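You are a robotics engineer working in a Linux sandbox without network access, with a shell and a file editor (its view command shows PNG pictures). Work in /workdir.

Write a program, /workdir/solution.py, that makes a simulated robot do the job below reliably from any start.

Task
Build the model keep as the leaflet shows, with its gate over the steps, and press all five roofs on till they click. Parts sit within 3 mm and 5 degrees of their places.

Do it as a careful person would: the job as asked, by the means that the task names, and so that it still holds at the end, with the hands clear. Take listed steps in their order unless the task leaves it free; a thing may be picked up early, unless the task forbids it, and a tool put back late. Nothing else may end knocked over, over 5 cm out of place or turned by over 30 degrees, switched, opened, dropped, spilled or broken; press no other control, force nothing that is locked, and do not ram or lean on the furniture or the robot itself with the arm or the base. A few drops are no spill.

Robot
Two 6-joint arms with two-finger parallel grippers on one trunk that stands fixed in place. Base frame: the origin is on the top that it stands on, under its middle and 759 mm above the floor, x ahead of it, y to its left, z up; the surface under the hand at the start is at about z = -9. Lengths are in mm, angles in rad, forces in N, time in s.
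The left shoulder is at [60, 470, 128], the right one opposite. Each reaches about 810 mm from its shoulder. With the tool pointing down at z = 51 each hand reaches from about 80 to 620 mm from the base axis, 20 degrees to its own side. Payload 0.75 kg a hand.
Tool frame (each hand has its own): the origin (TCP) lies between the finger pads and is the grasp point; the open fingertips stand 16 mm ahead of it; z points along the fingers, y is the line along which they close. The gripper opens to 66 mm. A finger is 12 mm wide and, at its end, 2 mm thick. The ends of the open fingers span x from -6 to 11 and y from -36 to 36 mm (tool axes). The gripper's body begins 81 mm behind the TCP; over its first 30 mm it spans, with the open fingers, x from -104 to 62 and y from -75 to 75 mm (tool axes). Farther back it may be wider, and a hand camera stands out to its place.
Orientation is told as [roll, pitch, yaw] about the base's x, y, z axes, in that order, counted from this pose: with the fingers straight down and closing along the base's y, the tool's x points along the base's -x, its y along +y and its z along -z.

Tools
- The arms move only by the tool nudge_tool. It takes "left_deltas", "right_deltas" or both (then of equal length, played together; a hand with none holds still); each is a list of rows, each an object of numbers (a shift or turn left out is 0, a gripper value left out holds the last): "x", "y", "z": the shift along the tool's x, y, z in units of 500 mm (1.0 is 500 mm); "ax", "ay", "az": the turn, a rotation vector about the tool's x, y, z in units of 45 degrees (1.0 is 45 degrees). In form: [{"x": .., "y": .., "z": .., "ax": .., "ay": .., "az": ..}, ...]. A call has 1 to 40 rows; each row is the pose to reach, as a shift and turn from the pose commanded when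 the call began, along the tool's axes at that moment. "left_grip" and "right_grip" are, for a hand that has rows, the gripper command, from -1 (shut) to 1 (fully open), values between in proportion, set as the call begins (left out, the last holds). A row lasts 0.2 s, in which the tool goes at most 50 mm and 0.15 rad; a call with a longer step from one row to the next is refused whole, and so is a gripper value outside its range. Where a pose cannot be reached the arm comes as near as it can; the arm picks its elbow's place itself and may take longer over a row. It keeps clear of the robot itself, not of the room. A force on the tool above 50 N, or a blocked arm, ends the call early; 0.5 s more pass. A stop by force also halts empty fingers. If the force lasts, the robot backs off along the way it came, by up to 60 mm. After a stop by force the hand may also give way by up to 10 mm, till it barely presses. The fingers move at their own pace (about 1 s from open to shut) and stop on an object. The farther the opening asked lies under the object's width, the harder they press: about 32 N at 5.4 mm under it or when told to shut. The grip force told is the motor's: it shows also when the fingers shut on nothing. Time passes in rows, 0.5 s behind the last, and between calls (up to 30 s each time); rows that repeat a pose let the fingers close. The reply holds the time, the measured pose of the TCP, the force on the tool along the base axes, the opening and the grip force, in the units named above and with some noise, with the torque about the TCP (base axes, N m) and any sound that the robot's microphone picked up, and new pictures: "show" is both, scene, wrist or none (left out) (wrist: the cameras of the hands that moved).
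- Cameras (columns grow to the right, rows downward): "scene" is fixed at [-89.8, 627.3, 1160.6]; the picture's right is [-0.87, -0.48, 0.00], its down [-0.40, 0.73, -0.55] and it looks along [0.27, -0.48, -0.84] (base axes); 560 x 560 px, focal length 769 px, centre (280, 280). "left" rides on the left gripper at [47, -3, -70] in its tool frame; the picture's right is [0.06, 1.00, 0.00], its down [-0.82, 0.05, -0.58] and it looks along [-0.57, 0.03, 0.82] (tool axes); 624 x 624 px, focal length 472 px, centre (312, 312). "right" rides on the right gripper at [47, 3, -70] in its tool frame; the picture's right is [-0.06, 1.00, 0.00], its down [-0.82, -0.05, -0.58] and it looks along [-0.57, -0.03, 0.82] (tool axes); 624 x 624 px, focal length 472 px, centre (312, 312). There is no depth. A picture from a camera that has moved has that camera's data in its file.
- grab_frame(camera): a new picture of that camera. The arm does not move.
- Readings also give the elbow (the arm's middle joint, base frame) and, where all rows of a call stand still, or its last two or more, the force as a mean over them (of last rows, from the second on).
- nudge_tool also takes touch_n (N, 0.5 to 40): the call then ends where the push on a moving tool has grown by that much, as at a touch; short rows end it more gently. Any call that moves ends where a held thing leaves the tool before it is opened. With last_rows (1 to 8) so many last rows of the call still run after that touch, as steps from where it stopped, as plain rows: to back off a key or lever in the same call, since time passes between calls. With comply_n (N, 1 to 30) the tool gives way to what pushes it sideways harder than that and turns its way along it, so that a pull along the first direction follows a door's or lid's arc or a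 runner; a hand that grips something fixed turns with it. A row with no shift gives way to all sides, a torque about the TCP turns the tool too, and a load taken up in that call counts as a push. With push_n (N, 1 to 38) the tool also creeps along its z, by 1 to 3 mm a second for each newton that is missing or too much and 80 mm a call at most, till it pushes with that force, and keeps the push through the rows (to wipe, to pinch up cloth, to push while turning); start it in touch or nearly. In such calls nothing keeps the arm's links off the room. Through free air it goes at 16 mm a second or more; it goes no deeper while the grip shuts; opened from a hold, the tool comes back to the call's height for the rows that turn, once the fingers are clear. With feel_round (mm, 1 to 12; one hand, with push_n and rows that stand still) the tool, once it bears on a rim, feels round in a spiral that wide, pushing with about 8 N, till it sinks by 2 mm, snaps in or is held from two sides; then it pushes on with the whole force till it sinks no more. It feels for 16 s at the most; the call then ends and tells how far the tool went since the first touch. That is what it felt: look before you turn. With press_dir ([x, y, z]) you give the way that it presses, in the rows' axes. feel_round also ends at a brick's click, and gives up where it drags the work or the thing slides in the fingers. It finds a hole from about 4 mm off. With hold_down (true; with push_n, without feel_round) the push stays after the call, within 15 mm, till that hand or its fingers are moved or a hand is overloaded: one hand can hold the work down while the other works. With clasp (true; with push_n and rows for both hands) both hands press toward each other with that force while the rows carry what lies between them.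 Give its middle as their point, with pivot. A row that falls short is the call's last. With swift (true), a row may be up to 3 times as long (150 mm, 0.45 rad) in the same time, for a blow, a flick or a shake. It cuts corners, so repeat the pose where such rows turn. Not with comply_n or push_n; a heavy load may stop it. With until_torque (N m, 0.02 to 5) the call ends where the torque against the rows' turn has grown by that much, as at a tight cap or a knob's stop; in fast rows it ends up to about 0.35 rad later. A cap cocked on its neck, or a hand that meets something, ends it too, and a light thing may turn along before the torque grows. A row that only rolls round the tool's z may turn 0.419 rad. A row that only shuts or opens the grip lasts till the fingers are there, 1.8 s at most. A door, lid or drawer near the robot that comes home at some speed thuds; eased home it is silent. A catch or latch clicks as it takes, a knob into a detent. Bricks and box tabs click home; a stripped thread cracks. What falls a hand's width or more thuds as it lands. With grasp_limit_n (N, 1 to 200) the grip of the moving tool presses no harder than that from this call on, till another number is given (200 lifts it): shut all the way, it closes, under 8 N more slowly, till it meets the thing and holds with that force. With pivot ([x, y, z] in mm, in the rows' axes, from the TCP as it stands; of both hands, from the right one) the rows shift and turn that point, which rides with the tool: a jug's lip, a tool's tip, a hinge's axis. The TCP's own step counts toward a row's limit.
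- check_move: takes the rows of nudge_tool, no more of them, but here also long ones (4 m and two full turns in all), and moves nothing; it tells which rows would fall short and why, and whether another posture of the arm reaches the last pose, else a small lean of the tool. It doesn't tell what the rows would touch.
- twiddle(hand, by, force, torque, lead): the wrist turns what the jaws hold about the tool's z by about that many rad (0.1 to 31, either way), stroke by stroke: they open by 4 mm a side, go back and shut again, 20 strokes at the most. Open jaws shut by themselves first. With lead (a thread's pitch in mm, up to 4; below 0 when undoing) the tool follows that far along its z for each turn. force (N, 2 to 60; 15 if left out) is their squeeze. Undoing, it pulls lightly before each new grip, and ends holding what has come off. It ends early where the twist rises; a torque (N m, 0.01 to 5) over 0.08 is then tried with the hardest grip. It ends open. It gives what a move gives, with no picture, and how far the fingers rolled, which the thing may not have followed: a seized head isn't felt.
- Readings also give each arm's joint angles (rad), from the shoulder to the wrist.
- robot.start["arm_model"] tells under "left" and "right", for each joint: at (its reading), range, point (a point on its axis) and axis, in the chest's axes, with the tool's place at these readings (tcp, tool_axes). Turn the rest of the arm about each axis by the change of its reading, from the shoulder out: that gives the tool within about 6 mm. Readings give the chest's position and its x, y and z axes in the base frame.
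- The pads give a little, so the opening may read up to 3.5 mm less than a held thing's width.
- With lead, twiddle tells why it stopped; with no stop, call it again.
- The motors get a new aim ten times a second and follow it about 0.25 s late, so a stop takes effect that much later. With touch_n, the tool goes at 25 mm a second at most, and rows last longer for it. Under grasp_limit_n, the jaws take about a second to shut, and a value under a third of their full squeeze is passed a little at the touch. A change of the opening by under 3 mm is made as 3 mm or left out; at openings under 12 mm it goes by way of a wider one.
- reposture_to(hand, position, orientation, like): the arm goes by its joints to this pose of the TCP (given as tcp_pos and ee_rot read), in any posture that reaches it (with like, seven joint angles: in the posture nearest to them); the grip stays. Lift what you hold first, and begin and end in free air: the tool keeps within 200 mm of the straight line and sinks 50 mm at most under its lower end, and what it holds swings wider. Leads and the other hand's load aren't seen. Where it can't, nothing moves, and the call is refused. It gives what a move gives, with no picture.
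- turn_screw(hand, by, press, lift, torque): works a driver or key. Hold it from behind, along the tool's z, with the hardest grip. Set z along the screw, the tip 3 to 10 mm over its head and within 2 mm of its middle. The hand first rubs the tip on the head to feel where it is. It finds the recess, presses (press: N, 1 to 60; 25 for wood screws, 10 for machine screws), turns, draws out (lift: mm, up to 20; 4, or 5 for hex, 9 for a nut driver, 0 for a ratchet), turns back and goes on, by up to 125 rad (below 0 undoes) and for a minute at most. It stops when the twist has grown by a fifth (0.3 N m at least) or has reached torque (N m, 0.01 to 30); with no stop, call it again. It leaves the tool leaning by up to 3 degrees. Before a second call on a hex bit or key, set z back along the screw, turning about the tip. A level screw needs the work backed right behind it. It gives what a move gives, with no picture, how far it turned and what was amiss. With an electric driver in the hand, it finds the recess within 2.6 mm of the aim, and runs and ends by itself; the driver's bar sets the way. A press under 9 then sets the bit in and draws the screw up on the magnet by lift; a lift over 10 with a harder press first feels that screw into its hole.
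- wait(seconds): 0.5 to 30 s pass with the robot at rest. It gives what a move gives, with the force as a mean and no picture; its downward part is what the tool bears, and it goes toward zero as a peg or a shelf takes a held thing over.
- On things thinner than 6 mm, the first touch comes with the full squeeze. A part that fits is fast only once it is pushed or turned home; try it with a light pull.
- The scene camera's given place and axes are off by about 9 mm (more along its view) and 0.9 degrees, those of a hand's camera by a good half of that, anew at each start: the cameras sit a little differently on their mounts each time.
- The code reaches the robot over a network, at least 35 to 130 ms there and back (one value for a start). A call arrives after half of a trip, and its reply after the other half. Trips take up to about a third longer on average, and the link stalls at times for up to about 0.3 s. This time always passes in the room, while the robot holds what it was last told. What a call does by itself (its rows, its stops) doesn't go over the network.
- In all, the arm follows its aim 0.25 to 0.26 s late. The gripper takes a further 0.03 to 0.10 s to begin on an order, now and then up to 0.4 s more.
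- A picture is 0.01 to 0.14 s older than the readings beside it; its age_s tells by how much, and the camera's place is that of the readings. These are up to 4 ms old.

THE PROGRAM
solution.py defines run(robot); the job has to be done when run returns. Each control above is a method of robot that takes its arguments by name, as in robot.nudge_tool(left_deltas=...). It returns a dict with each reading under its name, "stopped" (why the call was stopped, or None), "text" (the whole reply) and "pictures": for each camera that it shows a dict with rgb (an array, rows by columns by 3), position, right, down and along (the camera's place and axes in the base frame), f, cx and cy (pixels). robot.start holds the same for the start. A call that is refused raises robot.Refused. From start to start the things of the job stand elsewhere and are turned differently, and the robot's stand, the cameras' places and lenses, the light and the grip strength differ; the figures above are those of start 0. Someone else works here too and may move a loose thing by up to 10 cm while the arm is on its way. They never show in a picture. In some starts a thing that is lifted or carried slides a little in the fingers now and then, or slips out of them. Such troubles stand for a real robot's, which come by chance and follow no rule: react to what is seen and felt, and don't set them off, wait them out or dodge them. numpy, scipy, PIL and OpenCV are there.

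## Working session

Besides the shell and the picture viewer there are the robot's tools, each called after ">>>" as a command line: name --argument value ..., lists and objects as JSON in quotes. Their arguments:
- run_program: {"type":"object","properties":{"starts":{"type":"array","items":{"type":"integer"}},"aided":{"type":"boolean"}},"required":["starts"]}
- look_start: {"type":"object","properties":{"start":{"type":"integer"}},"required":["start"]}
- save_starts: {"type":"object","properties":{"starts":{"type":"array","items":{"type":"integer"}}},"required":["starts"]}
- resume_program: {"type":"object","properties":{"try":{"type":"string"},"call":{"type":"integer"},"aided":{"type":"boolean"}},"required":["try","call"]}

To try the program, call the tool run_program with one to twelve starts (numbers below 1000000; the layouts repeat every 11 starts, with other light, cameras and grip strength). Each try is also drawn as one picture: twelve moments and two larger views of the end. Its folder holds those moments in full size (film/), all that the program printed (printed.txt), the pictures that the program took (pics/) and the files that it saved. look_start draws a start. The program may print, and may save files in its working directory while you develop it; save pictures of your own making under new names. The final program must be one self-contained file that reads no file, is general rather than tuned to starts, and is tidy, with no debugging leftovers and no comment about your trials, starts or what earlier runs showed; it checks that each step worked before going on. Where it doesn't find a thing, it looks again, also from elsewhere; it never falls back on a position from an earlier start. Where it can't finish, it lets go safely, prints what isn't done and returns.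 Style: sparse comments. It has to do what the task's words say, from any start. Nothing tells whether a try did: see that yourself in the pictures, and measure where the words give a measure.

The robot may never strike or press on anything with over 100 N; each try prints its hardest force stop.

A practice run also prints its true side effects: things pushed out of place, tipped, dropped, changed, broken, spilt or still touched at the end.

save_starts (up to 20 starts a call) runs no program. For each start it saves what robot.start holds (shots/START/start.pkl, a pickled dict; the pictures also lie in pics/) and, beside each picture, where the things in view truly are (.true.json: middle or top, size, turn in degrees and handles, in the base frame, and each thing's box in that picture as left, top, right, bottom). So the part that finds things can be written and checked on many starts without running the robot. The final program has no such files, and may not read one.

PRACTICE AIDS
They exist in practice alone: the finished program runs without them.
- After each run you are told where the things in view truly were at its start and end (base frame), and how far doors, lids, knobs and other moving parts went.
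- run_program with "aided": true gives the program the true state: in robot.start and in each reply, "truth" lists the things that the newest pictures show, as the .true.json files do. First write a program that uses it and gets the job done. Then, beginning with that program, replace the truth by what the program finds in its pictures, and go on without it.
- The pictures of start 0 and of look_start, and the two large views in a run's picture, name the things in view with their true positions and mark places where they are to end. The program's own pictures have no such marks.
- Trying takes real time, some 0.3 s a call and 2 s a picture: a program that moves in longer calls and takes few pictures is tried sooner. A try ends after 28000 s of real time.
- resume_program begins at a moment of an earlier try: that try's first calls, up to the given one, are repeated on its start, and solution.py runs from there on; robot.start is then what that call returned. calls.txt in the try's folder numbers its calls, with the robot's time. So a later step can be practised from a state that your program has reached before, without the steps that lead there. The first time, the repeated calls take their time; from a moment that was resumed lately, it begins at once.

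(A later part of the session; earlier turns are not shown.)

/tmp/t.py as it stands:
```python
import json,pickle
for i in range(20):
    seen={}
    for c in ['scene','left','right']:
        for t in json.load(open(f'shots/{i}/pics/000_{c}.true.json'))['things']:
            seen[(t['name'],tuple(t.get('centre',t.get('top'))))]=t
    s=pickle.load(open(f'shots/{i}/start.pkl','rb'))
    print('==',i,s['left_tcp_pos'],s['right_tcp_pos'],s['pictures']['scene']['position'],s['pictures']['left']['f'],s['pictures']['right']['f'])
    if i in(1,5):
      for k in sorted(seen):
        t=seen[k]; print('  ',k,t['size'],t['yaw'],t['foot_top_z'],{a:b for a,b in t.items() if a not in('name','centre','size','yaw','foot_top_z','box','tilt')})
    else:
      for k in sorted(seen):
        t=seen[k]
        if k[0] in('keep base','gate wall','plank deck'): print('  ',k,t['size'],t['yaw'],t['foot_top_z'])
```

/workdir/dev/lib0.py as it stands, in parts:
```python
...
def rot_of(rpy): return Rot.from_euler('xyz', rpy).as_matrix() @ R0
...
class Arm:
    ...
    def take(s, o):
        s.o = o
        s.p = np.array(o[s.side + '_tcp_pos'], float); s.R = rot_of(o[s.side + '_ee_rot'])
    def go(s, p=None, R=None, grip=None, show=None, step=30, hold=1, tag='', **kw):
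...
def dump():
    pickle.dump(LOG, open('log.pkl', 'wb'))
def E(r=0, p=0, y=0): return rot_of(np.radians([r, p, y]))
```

```bash
cd /workdir; cat > dev/mont.py <<'E'
import sys, glob, numpy as np, cv2
# mont.py out cols scale rot files...
out, cols, sc, rot = sys.argv[1], int(sys.argv[2]), float(sys.argv[3]), int(sys.argv[4])
ims=[]
for f in sys.argv[5:]:
    im=cv2.imread(f)
    if im is None: continue
    if rot: im=np.ascontiguousarray(im[::-1,::-1])
    im=cv2.resize(im,(int(624*sc),int(624*sc)),interpolation=cv2.INTER_CUBIC if sc>1 else cv2.INTER_AREA)
    cv2.putText(im,f.split('/')[-1][:-4],(3,14),0,0.5,(0,255,255),1)
    ims.append(im)
while len(ims)%cols: ims.append(ims[0]*0)
cv2.imwrite(out,np.vstack([np.hstack(ims[i:i+cols]) for i in range(0,len(ims),cols)]))
E
python3 -c "
import pickle
L=pickle.load(open('runs/003_start0/log.pkl','rb'))
print(L[3]['o']['text']); print([k for k in L[3]['o']])
for t in L[24]['o']['truth']: print(t)
for t in L[26]['o']['truth']: print(t)
"; cd runs/003_start0/pics; python3 /workdir/dev/mont.py /workdir/pics/a.png 2 1.5 1 002_left.png 003_left.png 005_left.png 006_left.png
```

```text
time: 6.6
left_tcp_pos: [400.0, -22.4, 223.6]
left_ee_rot: [0.028, -0.588, -0.021]
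left_wrist_force: [-1.7, 3.1, -0.6]
left_ft_torque: [-0.07, -0.03, 0.03]
left_gripper_width: 65.9
left_grip_force: 0.1
left_joint angles: [1.138, 0.895, 0.0, 0.262, -0.541, 1.707, 0.972]
left_elbow: [174.1, 224.0, 268.9]
left hand out of reach, approached as far as the arm can: row 3 (row 3: the arm is stretched; short by 16.0 mm and 0.0 rad)
right_tcp_pos: [283.5, -296.8, 230.3]
right_ee_rot: [-0.012, 0.014, 0.007]
right_wrist_force: [2.5, 2.6, 1.6]
right_ft_torque: [-0.03, -0.02, -0.01]
right_gripper_width: 65.9
right_grip_force: 0.1
right_joint angles: [0.66, -0.241, 0.0, 1.824, 0.0, 1.578, 0.653]
right_elbow: [49.0, -478.1, 434.1]
left joints allow a turn about the tool's z of: [4.014, -2.094]
chest position: [-0.0, -0.1, 127.9]
chest axes: [[1.0, 0.0, 0.0], [0.0, 1.0, 0.0], [0.0, 0.0, 1.0]]
['stopped', 'text', 'time', 'left_tcp_pos', 'left_ee_rot', 'left_wrist_force', 'left_ft_torque', 'left_gripper_width', 'left_grip_force', 'left_joint angles', 'left_elbow', 'left hand out of reach, approached as far as the arm can', 'right_tcp_pos', 'right_ee_rot', 'right_wrist_force', 'right_ft_torque', 'right_gripper_width', 'right_grip_force', 'right_joint angles', 'right_elbow', "left joints allow a turn about the tool's z of", 'chest position', 'chest axes', 'truth', 'pictures']
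{'name': 'keep base', 'centre': [278.0, -55.0, 1.0], 'size': [180.0, 197.0, 21.0], 'yaw': -98.0, 'tilt': 0, 'foot_top_z': [-9.0, 11.0]}
{'name': 'corner tower', 'centre': [467.0, 325.0, 47.0], 'size': [34.0, 34.0, 104.0], 'yaw': -93.0, 'tilt': 0, 'foot_top_z': [-5.0, 99.0]}
{'name': 'corner tower', 'centre': [464.0, 262.0, 47.0], 'size': [34.0, 34.0, 104.0], 'yaw': -93.0, 'tilt': 0, 'foot_top_z': [-5.0, 99.0]}
{'name': 'corner tower', 'centre': [461.0, 200.0, 47.0], 'size': [34.0, 34.0, 104.0], 'yaw': -93.0, 'tilt': 0, 'foot_top_z': [-5.0, 99.0]}
{'name': 'corner tower', 'centre': [458.0, 138.0, 47.0], 'size': [34.0, 34.0, 104.0], 'yaw': -93.0, 'tilt': 0, 'foot_top_z': [-5.0, 99.0]}
{'name': 'gate wall', 'centre': [359.0, 297.0, 23.0], 'size': [93.0, 17.0, 55.0], 'yaw': -93.0, 'tilt': 0, 'foot_top_z': [-5.0, 50.0]}
{'name': 'battlement', 'centre': [311.0, 299.0, 6.0], 'size': [93.0, 11.0, 21.0], 'yaw': -93.0, 'tilt': 0, 'foot_top_z': [-5.0, 16.0]}
{'name': 'window wall', 'centre': [353.0, 176.0, 23.0], 'size': [93.0, 13.0, 55.0], 'yaw': -93.0, 'tilt': 0, 'foot_top_z': [-5.0, 50.0]}
{'name': 'battlement', 'centre': [305.0, 178.0, 6.0], 'size': [93.0, 11.0, 21.0], 'yaw': -93.0, 'tilt': 0, 'foot_top_z': [-5.0, 16.0]}
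{'name': 'window wall', 'centre': [406.0, 295.0, 23.0], 'size': [93.0, 13.0, 55.0], 'yaw': -93.0, 'tilt': 0, 'foot_top_z': [-5.0, 50.0]}
{'name': 'battlement', 'centre': [266.0, 301.0, 6.0], 'size': [93.0, 11.0, 21.0], 'yaw': -93.0, 'tilt': 0, 'foot_top_z': [-5.0, 16.0]}
{'name': 'window wall', 'centre': [400.0, 174.0, 23.0], 'size': [93.0, 13.0, 55.0], 'yaw': -93.0, 'tilt': 0, 'foot_top_z': [-5.0, 50.0]}
{'name': 'battlement', 'centre': [260.0, 181.0, 6.0], 'size': [93.0, 11.0, 21.0], 'yaw': -93.0, 'tilt': 0, 'foot_top_z': [-5.0, 16.0]}
{'name': 'plank deck', 'centre': [369.0, -282.0, 5.0], 'size': [130.0, 130.0, 19.0], 'yaw': -95.0, 'tilt': 0, 'foot_top_z': [-5.0, 14.0]}
{'name': 'beacon tower', 'centre': [399.0, -411.0, 32.0], 'size': [42.0, 42.0, 74.0], 'yaw': -95.0, 'tilt': 0, 'foot_top_z': [-5.0, 69.0]}
{'name': 'model flag', 'centre': [264.0, -412.0, 27.0], 'size': [31.0, 5.0, 59.0], 'yaw': -95.0, 'tilt': 2, 'foot_top_z': [-3.0, 57.0]}
{'name': 'keep base', 'centre': [278.0, -55.0, 1.0], 'size': [180.0, 197.0, 21.0], 'yaw': -98.0, 'tilt': 0, 'foot_top_z': [-9.0, 11.0]}
{'name': 'corner tower', 'centre': [467.0, 325.0, 47.0], 'size': [34.0, 34.0, 104.0], 'yaw': -93.0, 'tilt': 0, 'foot_top_z': [-5.0, 99.0]}
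{'name': 'corner tower', 'centre': [464.0, 262.0, 47.0], 'size': [34.0, 34.0, 104.0], 'yaw': -93.0, 'tilt': 0, 'foot_top_z': [-5.0, 99.0]}
{'name': 'corner tower', 'centre': [461.0, 200.0, 47.0], 'size': [34.0, 34.0, 104.0], 'yaw': -93.0, 'tilt': 0, 'foot_top_z': [-5.0, 99.0]}
{'name': 'corner tower', 'centre': [458.0, 138.0, 47.0], 'size': [34.0, 34.0, 104.0], 'yaw': -93.0, 'tilt': 0, 'foot_top_z': [-5.0, 99.0]}
{'name': 'gate wall', 'centre': [359.0, 297.0, 23.0], 'size': [93.0, 17.0, 55.0], 'yaw': -93.0, 'tilt': 0, 'foot_top_z': [-5.0, 50.0]}
{'name': 'battlement', 'centre': [311.0, 299.0, 6.0], 'size': [93.0, 11.0, 21.0], 'yaw': -93.0, 'tilt': 0, 'foot_top_z': [-5.0, 16.0]}
{'name': 'window wall', 'centre': [353.0, 176.0, 23.0], 'size': [93.0, 13.0, 55.0], 'yaw': -93.0, 'tilt': 0, 'foot_top_z': [-5.0, 50.0]}
{'name': 'battlement', 'centre': [305.0, 178.0, 6.0], 'size': [93.0, 11.0, 21.0], 'yaw': -93.0, 'tilt': 0, 'foot_top_z': [-5.0, 16.0]}
{'name': 'window wall', 'centre': [406.0, 295.0, 23.0], 'size': [93.0, 13.0, 55.0], 'yaw': -93.0, 'tilt': 0, 'foot_top_z': [-5.0, 50.0]}
{'name': 'battlement', 'centre': [266.0, 301.0, 6.0], 'size': [93.0, 11.0, 21.0], 'yaw': -93.0, 'tilt': 0, 'foot_top_z': [-5.0, 16.0]}
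{'name': 'window wall', 'centre': [400.0, 174.0, 23.0], 'size': [93.0, 13.0, 55.0], 'yaw': -93.0, 'tilt': 0, 'foot_top_z': [-5.0, 50.0]}
{'name': 'battlement', 'centre': [260.0, 181.0, 6.0], 'size': [93.0, 11.0, 21.0], 'yaw': -93.0, 'tilt': 0, 'foot_top_z': [-5.0, 16.0]}
{'name': 'plank deck', 'centre': [369.0, -282.0, 5.0], 'size': [130.0, 130.0, 19.0], 'yaw': -95.0, 'tilt': 0, 'foot_top_z': [-5.0, 14.0]}
{'name': 'beacon tower', 'centre': [399.0, -411.0, 32.0], 'size': [42.0, 42.0, 74.0], 'yaw': -95.0, 'tilt': 0, 'foot_top_z': [-5.0, 69.0]}
{'name': 'model flag', 'centre': [264.0, -412.0, 27.0], 'size': [31.0, 5.0, 59.0], 'yaw': -95.0, 'tilt': 2, 'foot_top_z': [-3.0, 57.0]}
```

View /workdir/pics/a.png

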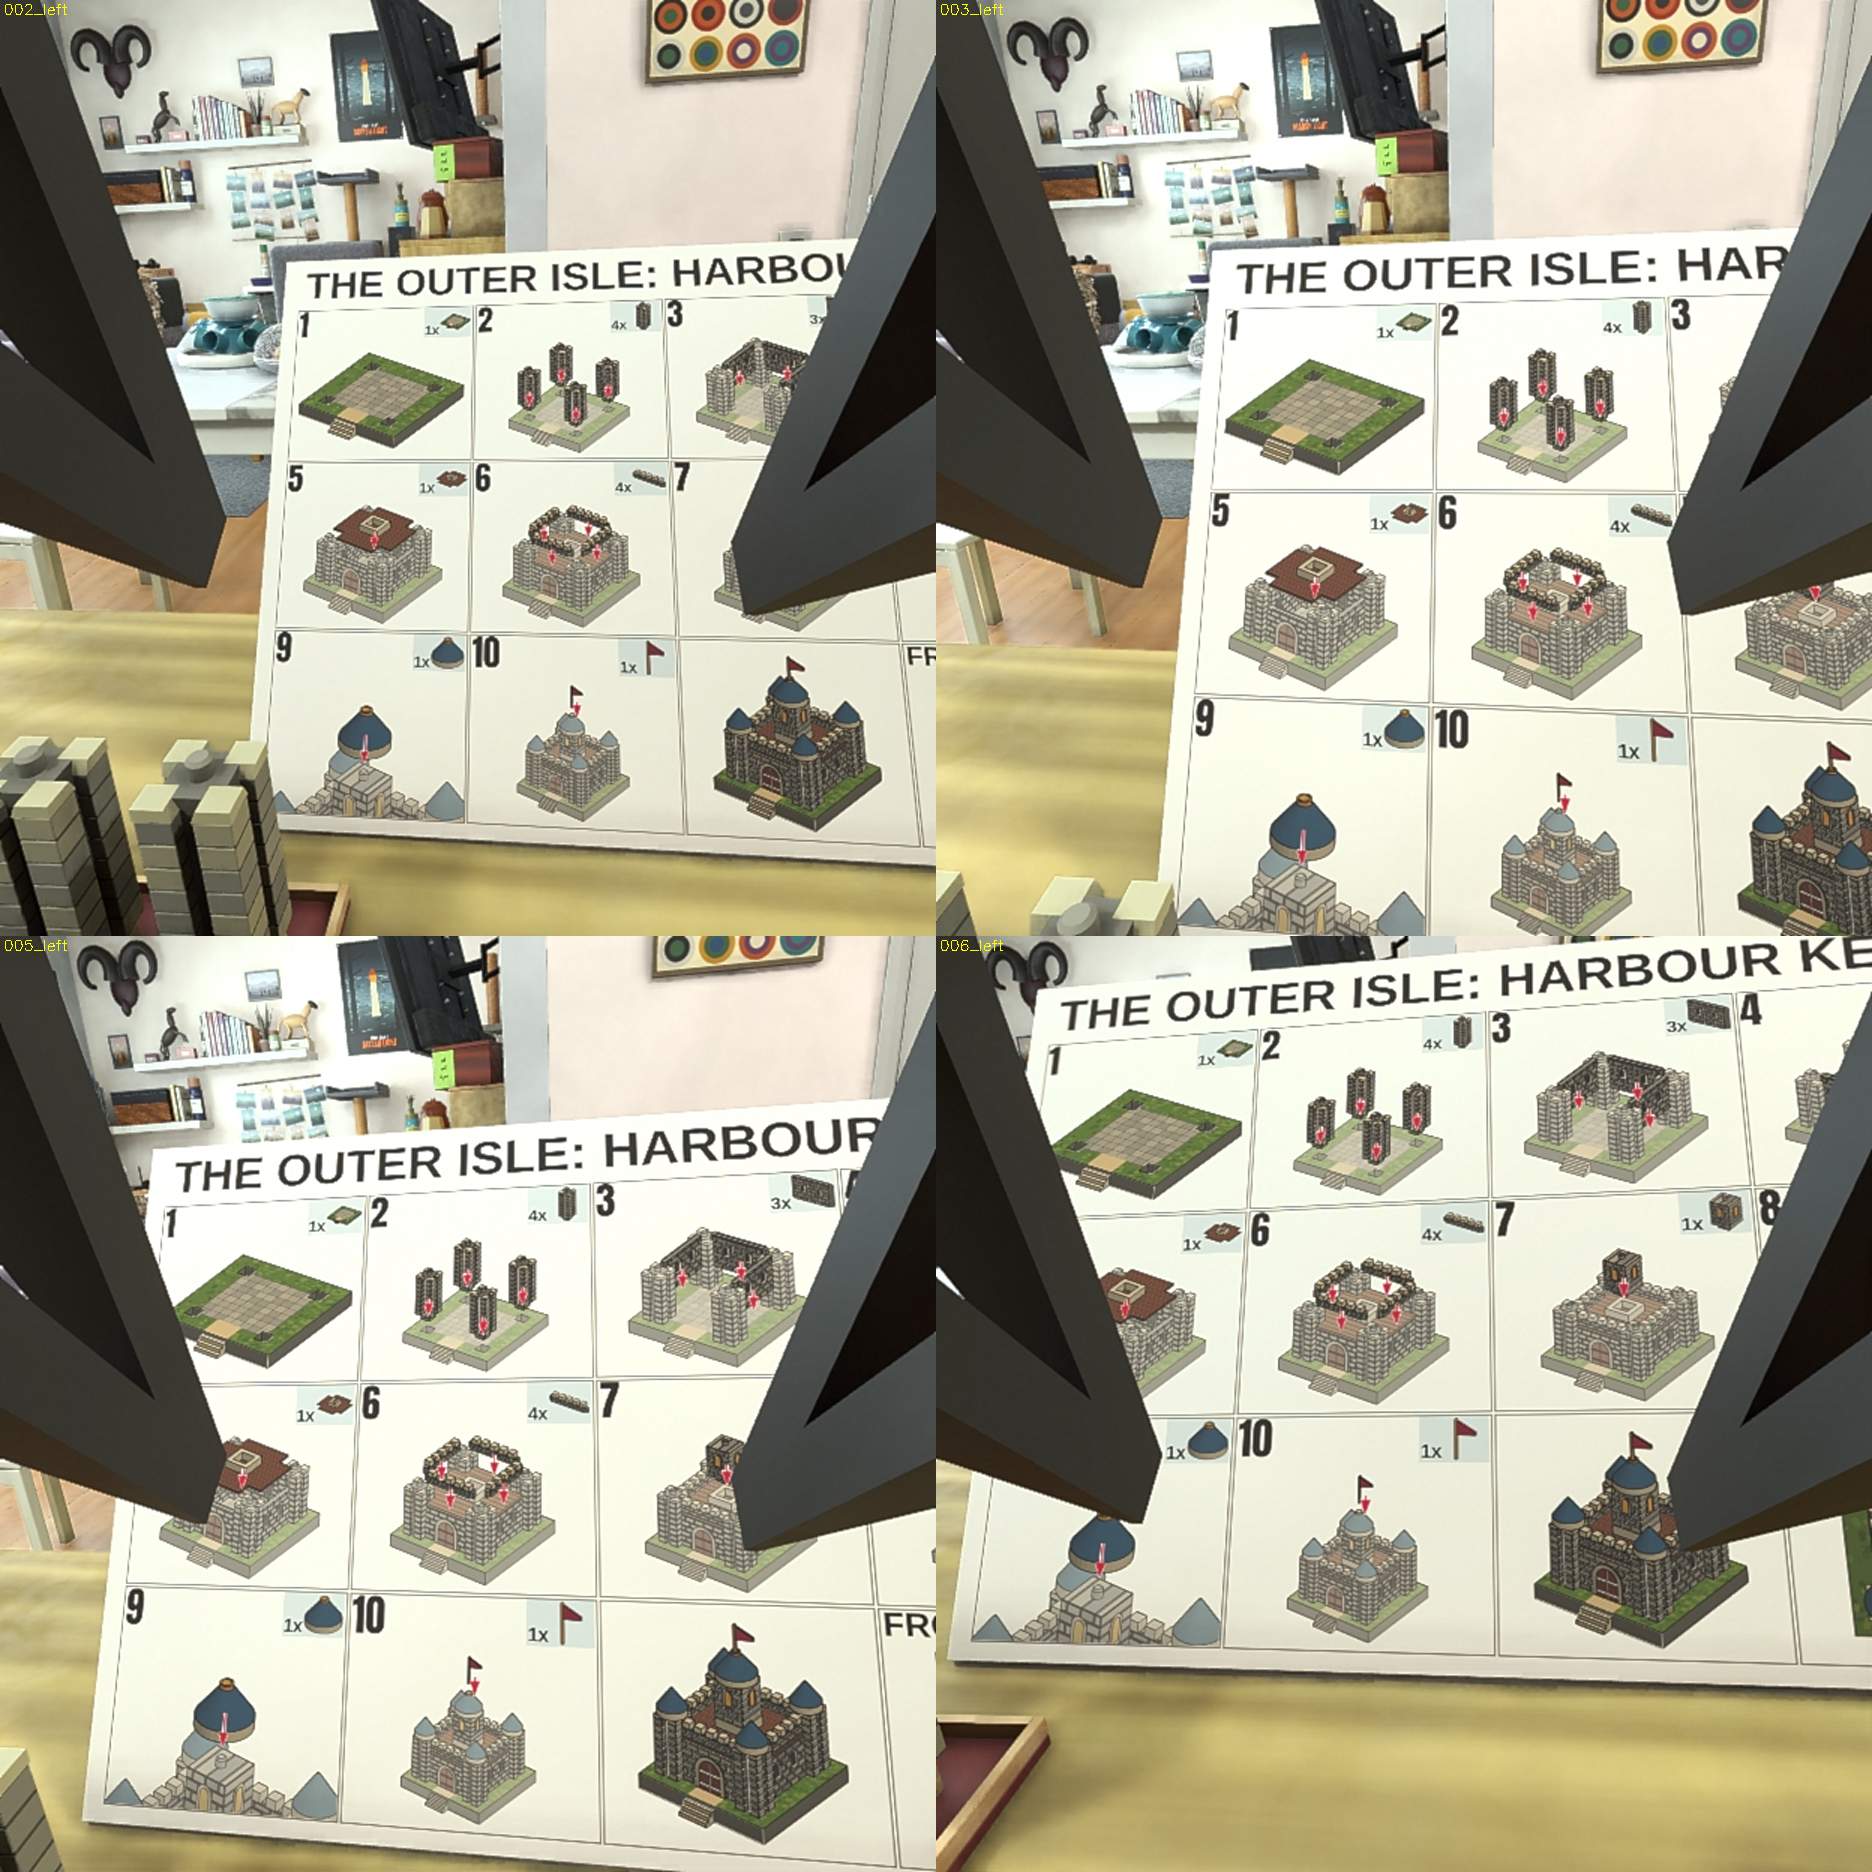

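```bash
cd /workdir; cat > dev/unp.py <<'E'
import sys, pickle, cv2, os
d=sys.argv[1]
L=pickle.load(open(d+'/log.pkl','rb'))
os.makedirs(d+'/p',exist_ok=True)
for i,e in enumerate(L):
    for c,p in (e['o'].get('pictures') or {}).items():
        cv2.imwrite(f'{d}/p/{i+1:03d}_{c}.png',p['rgb'][...,::-1])
E
python3 dev/unp.py runs/003_start0; ls runs/003_start0/pics | wc -l; cd runs/003_start0/p; python3 /workdir/dev/mont.py /workdir/pics/a.png 3 1 1 00[789]_left.png 01[134]_left.png;  python3 /workdir/dev/mont.py /workdir/pics/b.png 3 1 1 01[6789]_left.png 02[03]_left.png; python3 /workdir/dev/mont.py /workdir/pics/c.png 3 1 1 02[578]_right.png 03[146]_right.png
```

```text
70
```

View /workdir/pics/a.png

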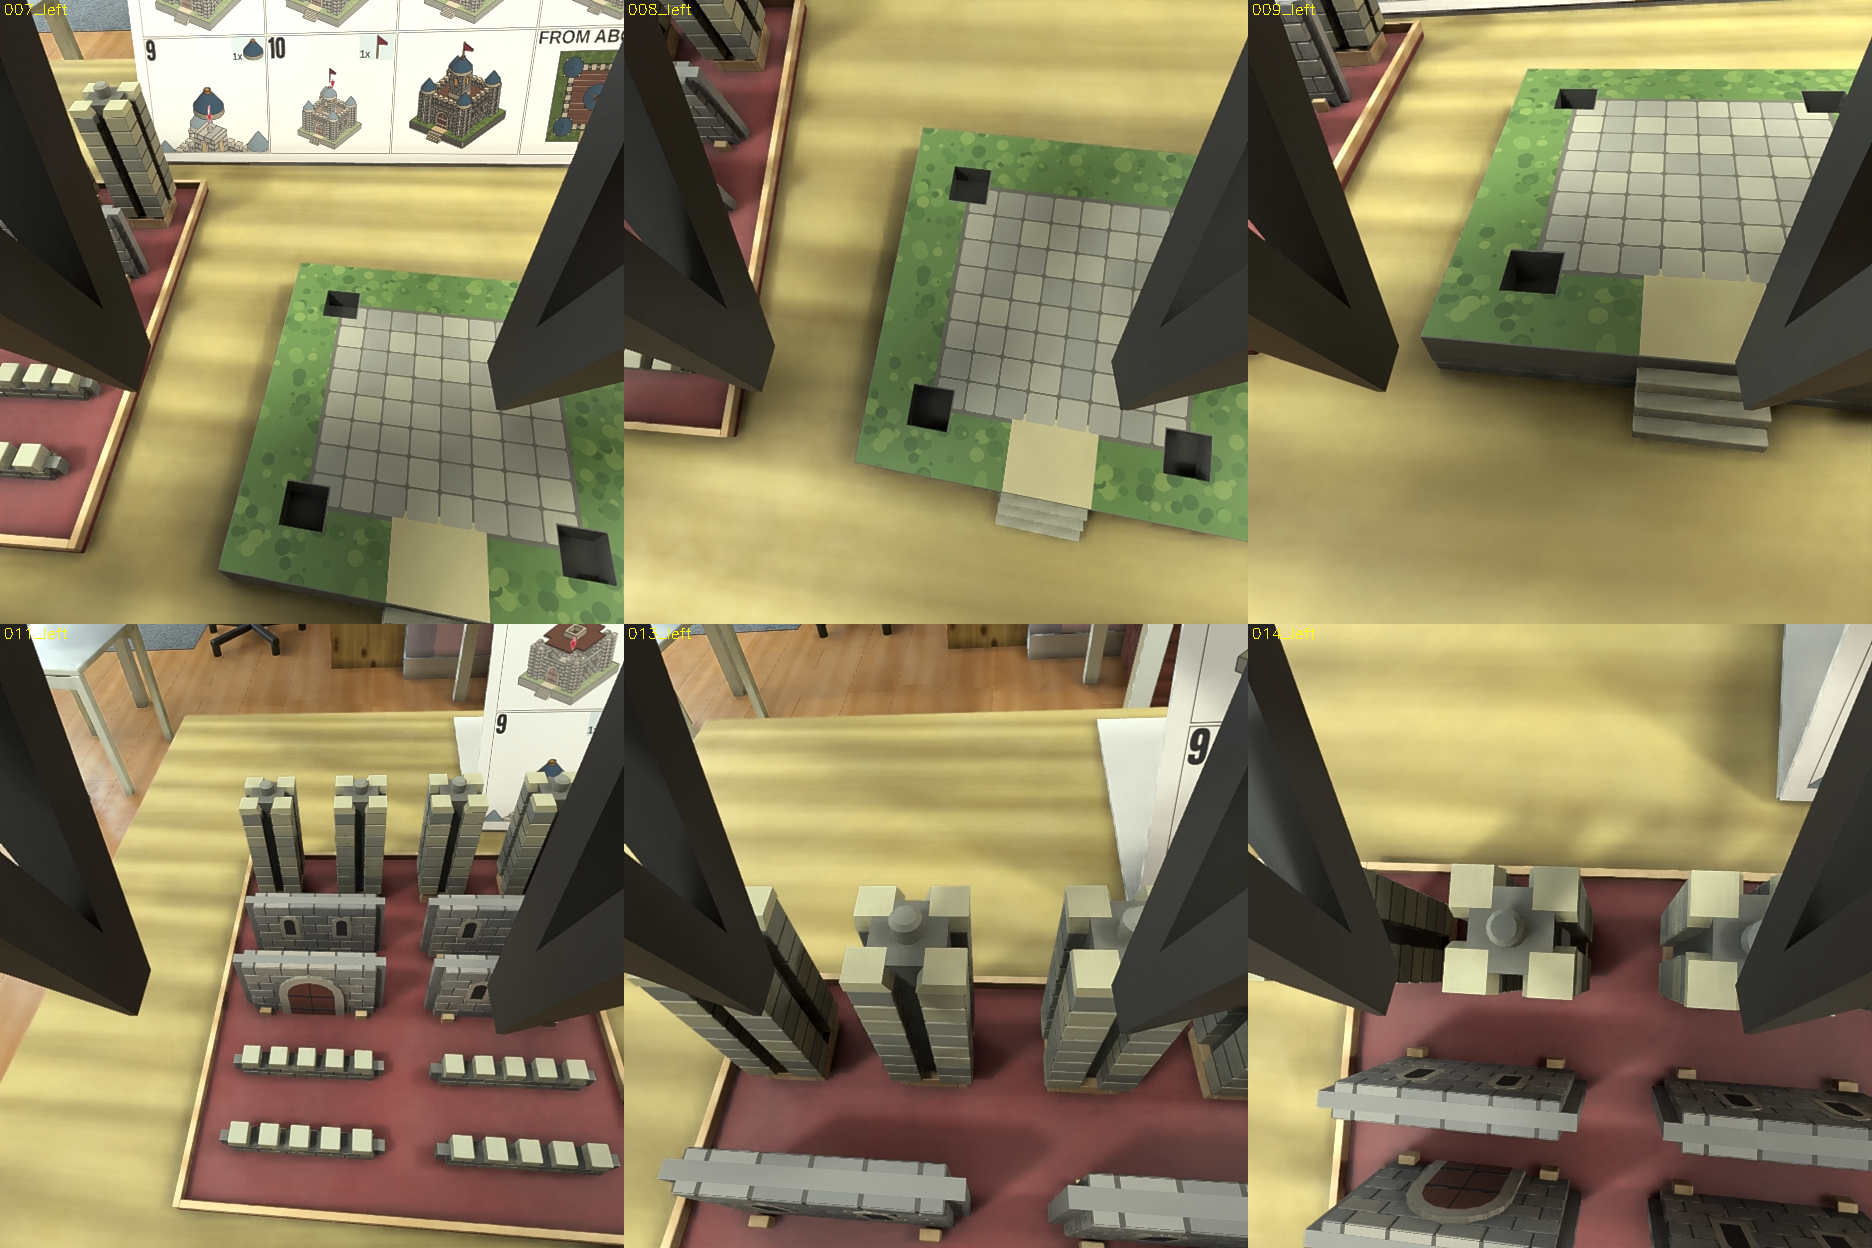

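View /workdir/pics/b.png

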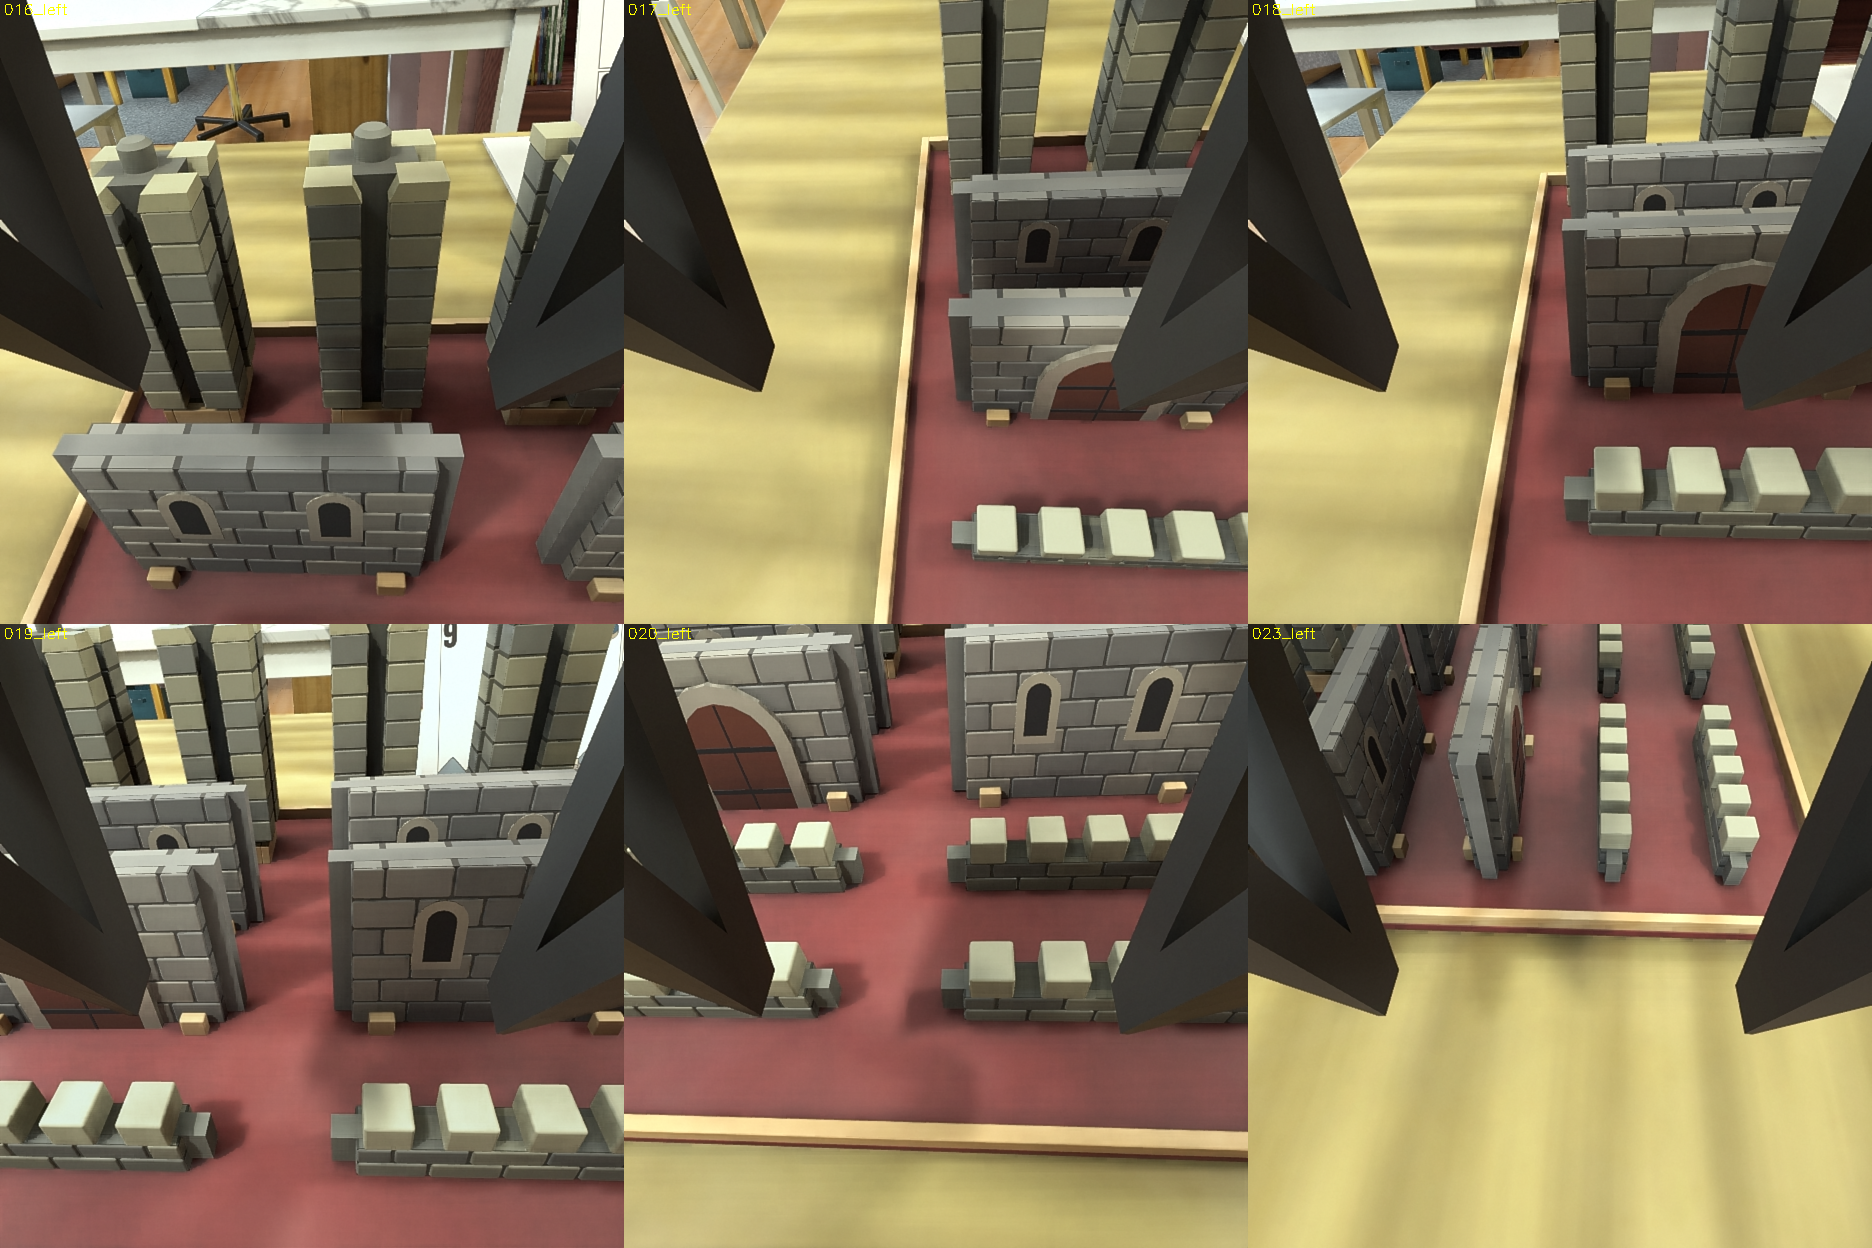

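View /workdir/pics/c.png

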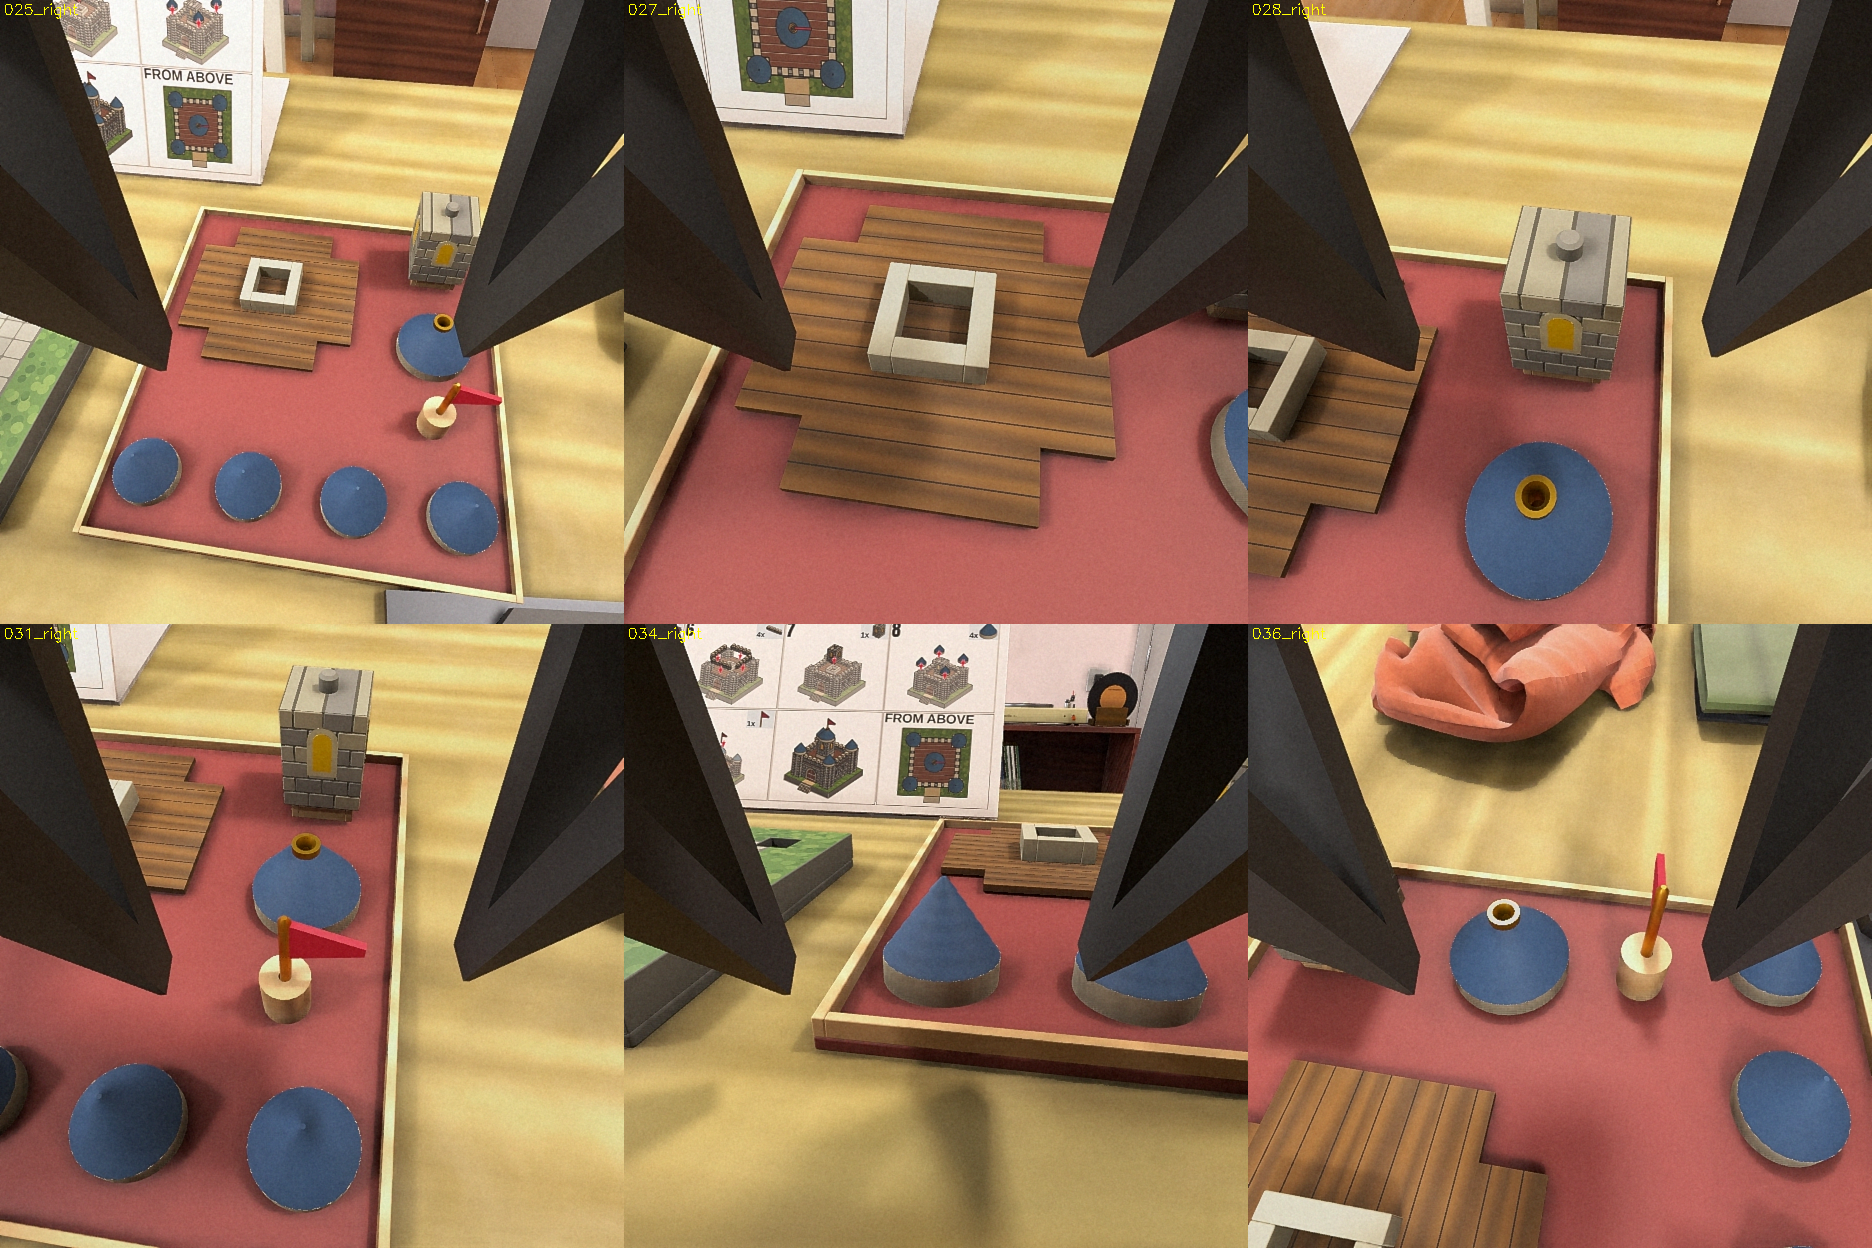

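```bash
cd /workdir; cat > dev/kin0.py <<'E'
def rx(a): c, s = np.cos(a), np.sin(a); return np.array([[1, 0, 0], [0, c, -s], [0, s, c]])
def ry(a): c, s = np.cos(a), np.sin(a); return np.array([[c, 0, s], [0, 1, 0], [-s, 0, c]])
def rz(a): c, s = np.cos(a), np.sin(a); return np.array([[c, -s, 0], [s, c, 0], [0, 0, 1]])
L1, A1, L2, L3 = np.hypot(300, 59.55), np.arctan2(59.55, 300), 300.0, 199.7
def shoulder(side): return np.array([60, 470 if side == 'left' else -470, 128.0])
def fk(side, q):
    R = rz(q[0]); p = shoulder(side) + R @ ry(q[1] + A1) @ [0, 0, L1]
    R = R @ ry(q[1] + q[2]); p = p + R @ [0, 0, L2]
    R = R @ rz(q[3]) @ ry(q[4]) @ rz(q[5])
    return p + R @ [0, 0, L3], R
def ik(side, p, R):
    w = p - R[:, 2] * L3 - shoulder(side); d = np.linalg.norm(w)
    q0 = np.arctan2(w[1], w[0])
    b = np.arccos(np.clip((d * d - L1 * L1 - L2 * L2) / (2 * L1 * L2), -1, 1))
    a = np.arctan2(np.hypot(w[0], w[1]), w[2]) - np.arctan2(L2 * np.sin(b), L1 + L2 * np.cos(b))
    M = (rz(q0) @ ry(a + b)).T @ R
    return np.array([q0, a - A1, b + A1, np.arctan2(M[1, 2], M[0, 2]), np.arccos(M[2, 2]), np.arctan2(M[2, 1], -M[2, 0])]), d
def qread(side, o):
    q = np.array(o[side + '_joint angles'])[[0, 1, 3, 4, 5, 6]]
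    return q * ([-1, 1, 1, -1, 1, -1] if side == 'left' else 1)
E
cat dev/lib0.py dev/kin0.py > /tmp/t.py; cat >> /tmp/t.py <<'E'
L=pickle.load(open('runs/003_start0/log.pkl','rb'))
for sd in ('left','right'):
    D=np.array([ik(sd,np.array(e['o'][sd+'_tcp_pos']),rot_of(e['o'][sd+'_ee_rot']))[0]-qread(sd,e['o']) for e in L])
    print(D.mean(0).round(4),D.std(0).round(4))
print(np.array([e['o']['right_tcp_pos']+e['o']['right_ee_rot']+e['o']['right_wrist_force']+e['o']['right_ft_torque']+e['o']['right_joint angles'] for e in L[1:24]]).std(0).round(4))
E
python3 /tmp/t.py
cat dev/lib0.py dev/kin0.py > solution.py; cat >> solution.py <<'E'
def run(robot):
    rng = np.random.default_rng(0)
    L, R = Arm(robot, 'left'), Arm(robot, 'right')
    base = [t for t in robot.start['truth'] if t['name'] == 'keep base'][0]
    c = np.array(base['centre']) + [8, 0, 10]
    for A, y in ((L, 280), (R, -300)):
        o = robot.reposture_to(hand=A.side, position=[280, y, 230], orientation=[0, 0, 0])
        print(o['text'])
        A.take(o); A.cp = np.array([280., y, 230]); A.cR = E()
    for A, y, sg in ((L, 280, -1), (R, -300, 1)):
        A.go([200, -20 * sg - 30, 150], E(0, 10, 40 * sg), show='wrist', tag='view')
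        for g in (0.5, 0.0, -0.5, -1, 1):
            A.go(grip=g, show='wrist', tag='finger', hold=3)
        n = 0
        while n < 30:
            Rt = rz(np.radians(sg * 60 + rng.uniform(-100, 100))) @ E(rng.uniform(-15, 15), rng.uniform(-25, 35))
            look = Rt @ np.array([-0.57 + 0.2, 0, 0.82 + 0.14]); look /= np.linalg.norm(look)
            p = c - look * rng.uniform(200, 330) - Rt @ [47, 0, -70]
            q, d = ik(A.side, p, Rt)
            w = p - Rt[:, 2] * 200
            if d > 590 or p[2] < 90 or p[0] > 330 or p[0] < 150 or w[0] > 360 or w[0] < 130 or abs(q[5]) > 2.6 or q[4] > 2.1 or (p[1] > 40 and p[2] < 130): continue
            A.go(p, Rt, show='wrist', tag='view'); n += 1
        A.go([230, -30 * sg - 30, 120], E(0, 0, 60 * sg), show='wrist', tag='view')
        q0 = ik(A.side, A.cp, A.cR)[0]
        amp = np.array([1, 1, 1, 2, 2, 2]) * 0.003
        for k in [0, 1, 2, 3, 4, 5, 6, 7, 6, 5, 4, 3, 2, 1, 0, -1, -2, -3, -4, -4, -4, -3, -2, -1, 0, 1, 2, 3, 4]:
            A.go(*fk(A.side, q0 + amp * k), tag='fric', show='wrist' if A is L else None, hold=0)
        A.go([280, y, 230], E())
    dump()
E
```

```text
[-0.0003 -0.0004  0.0003  0.0002 -0.0011 -0.0014] [0.0006 0.0009 0.0014 0.0011 0.0014 0.0011]
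[-0.      0.0002 -0.0002 -0.0009 -0.0008  0.0003] [0.0005 0.0007 0.0009 0.0004 0.0005 0.0009]
[0.05   0.046  0.     0.     0.     0.     0.5714 0.392  0.4875 0.0205
 0.0195 0.022  0.     0.     0.     0.0006 0.     0.     0.    ]
```

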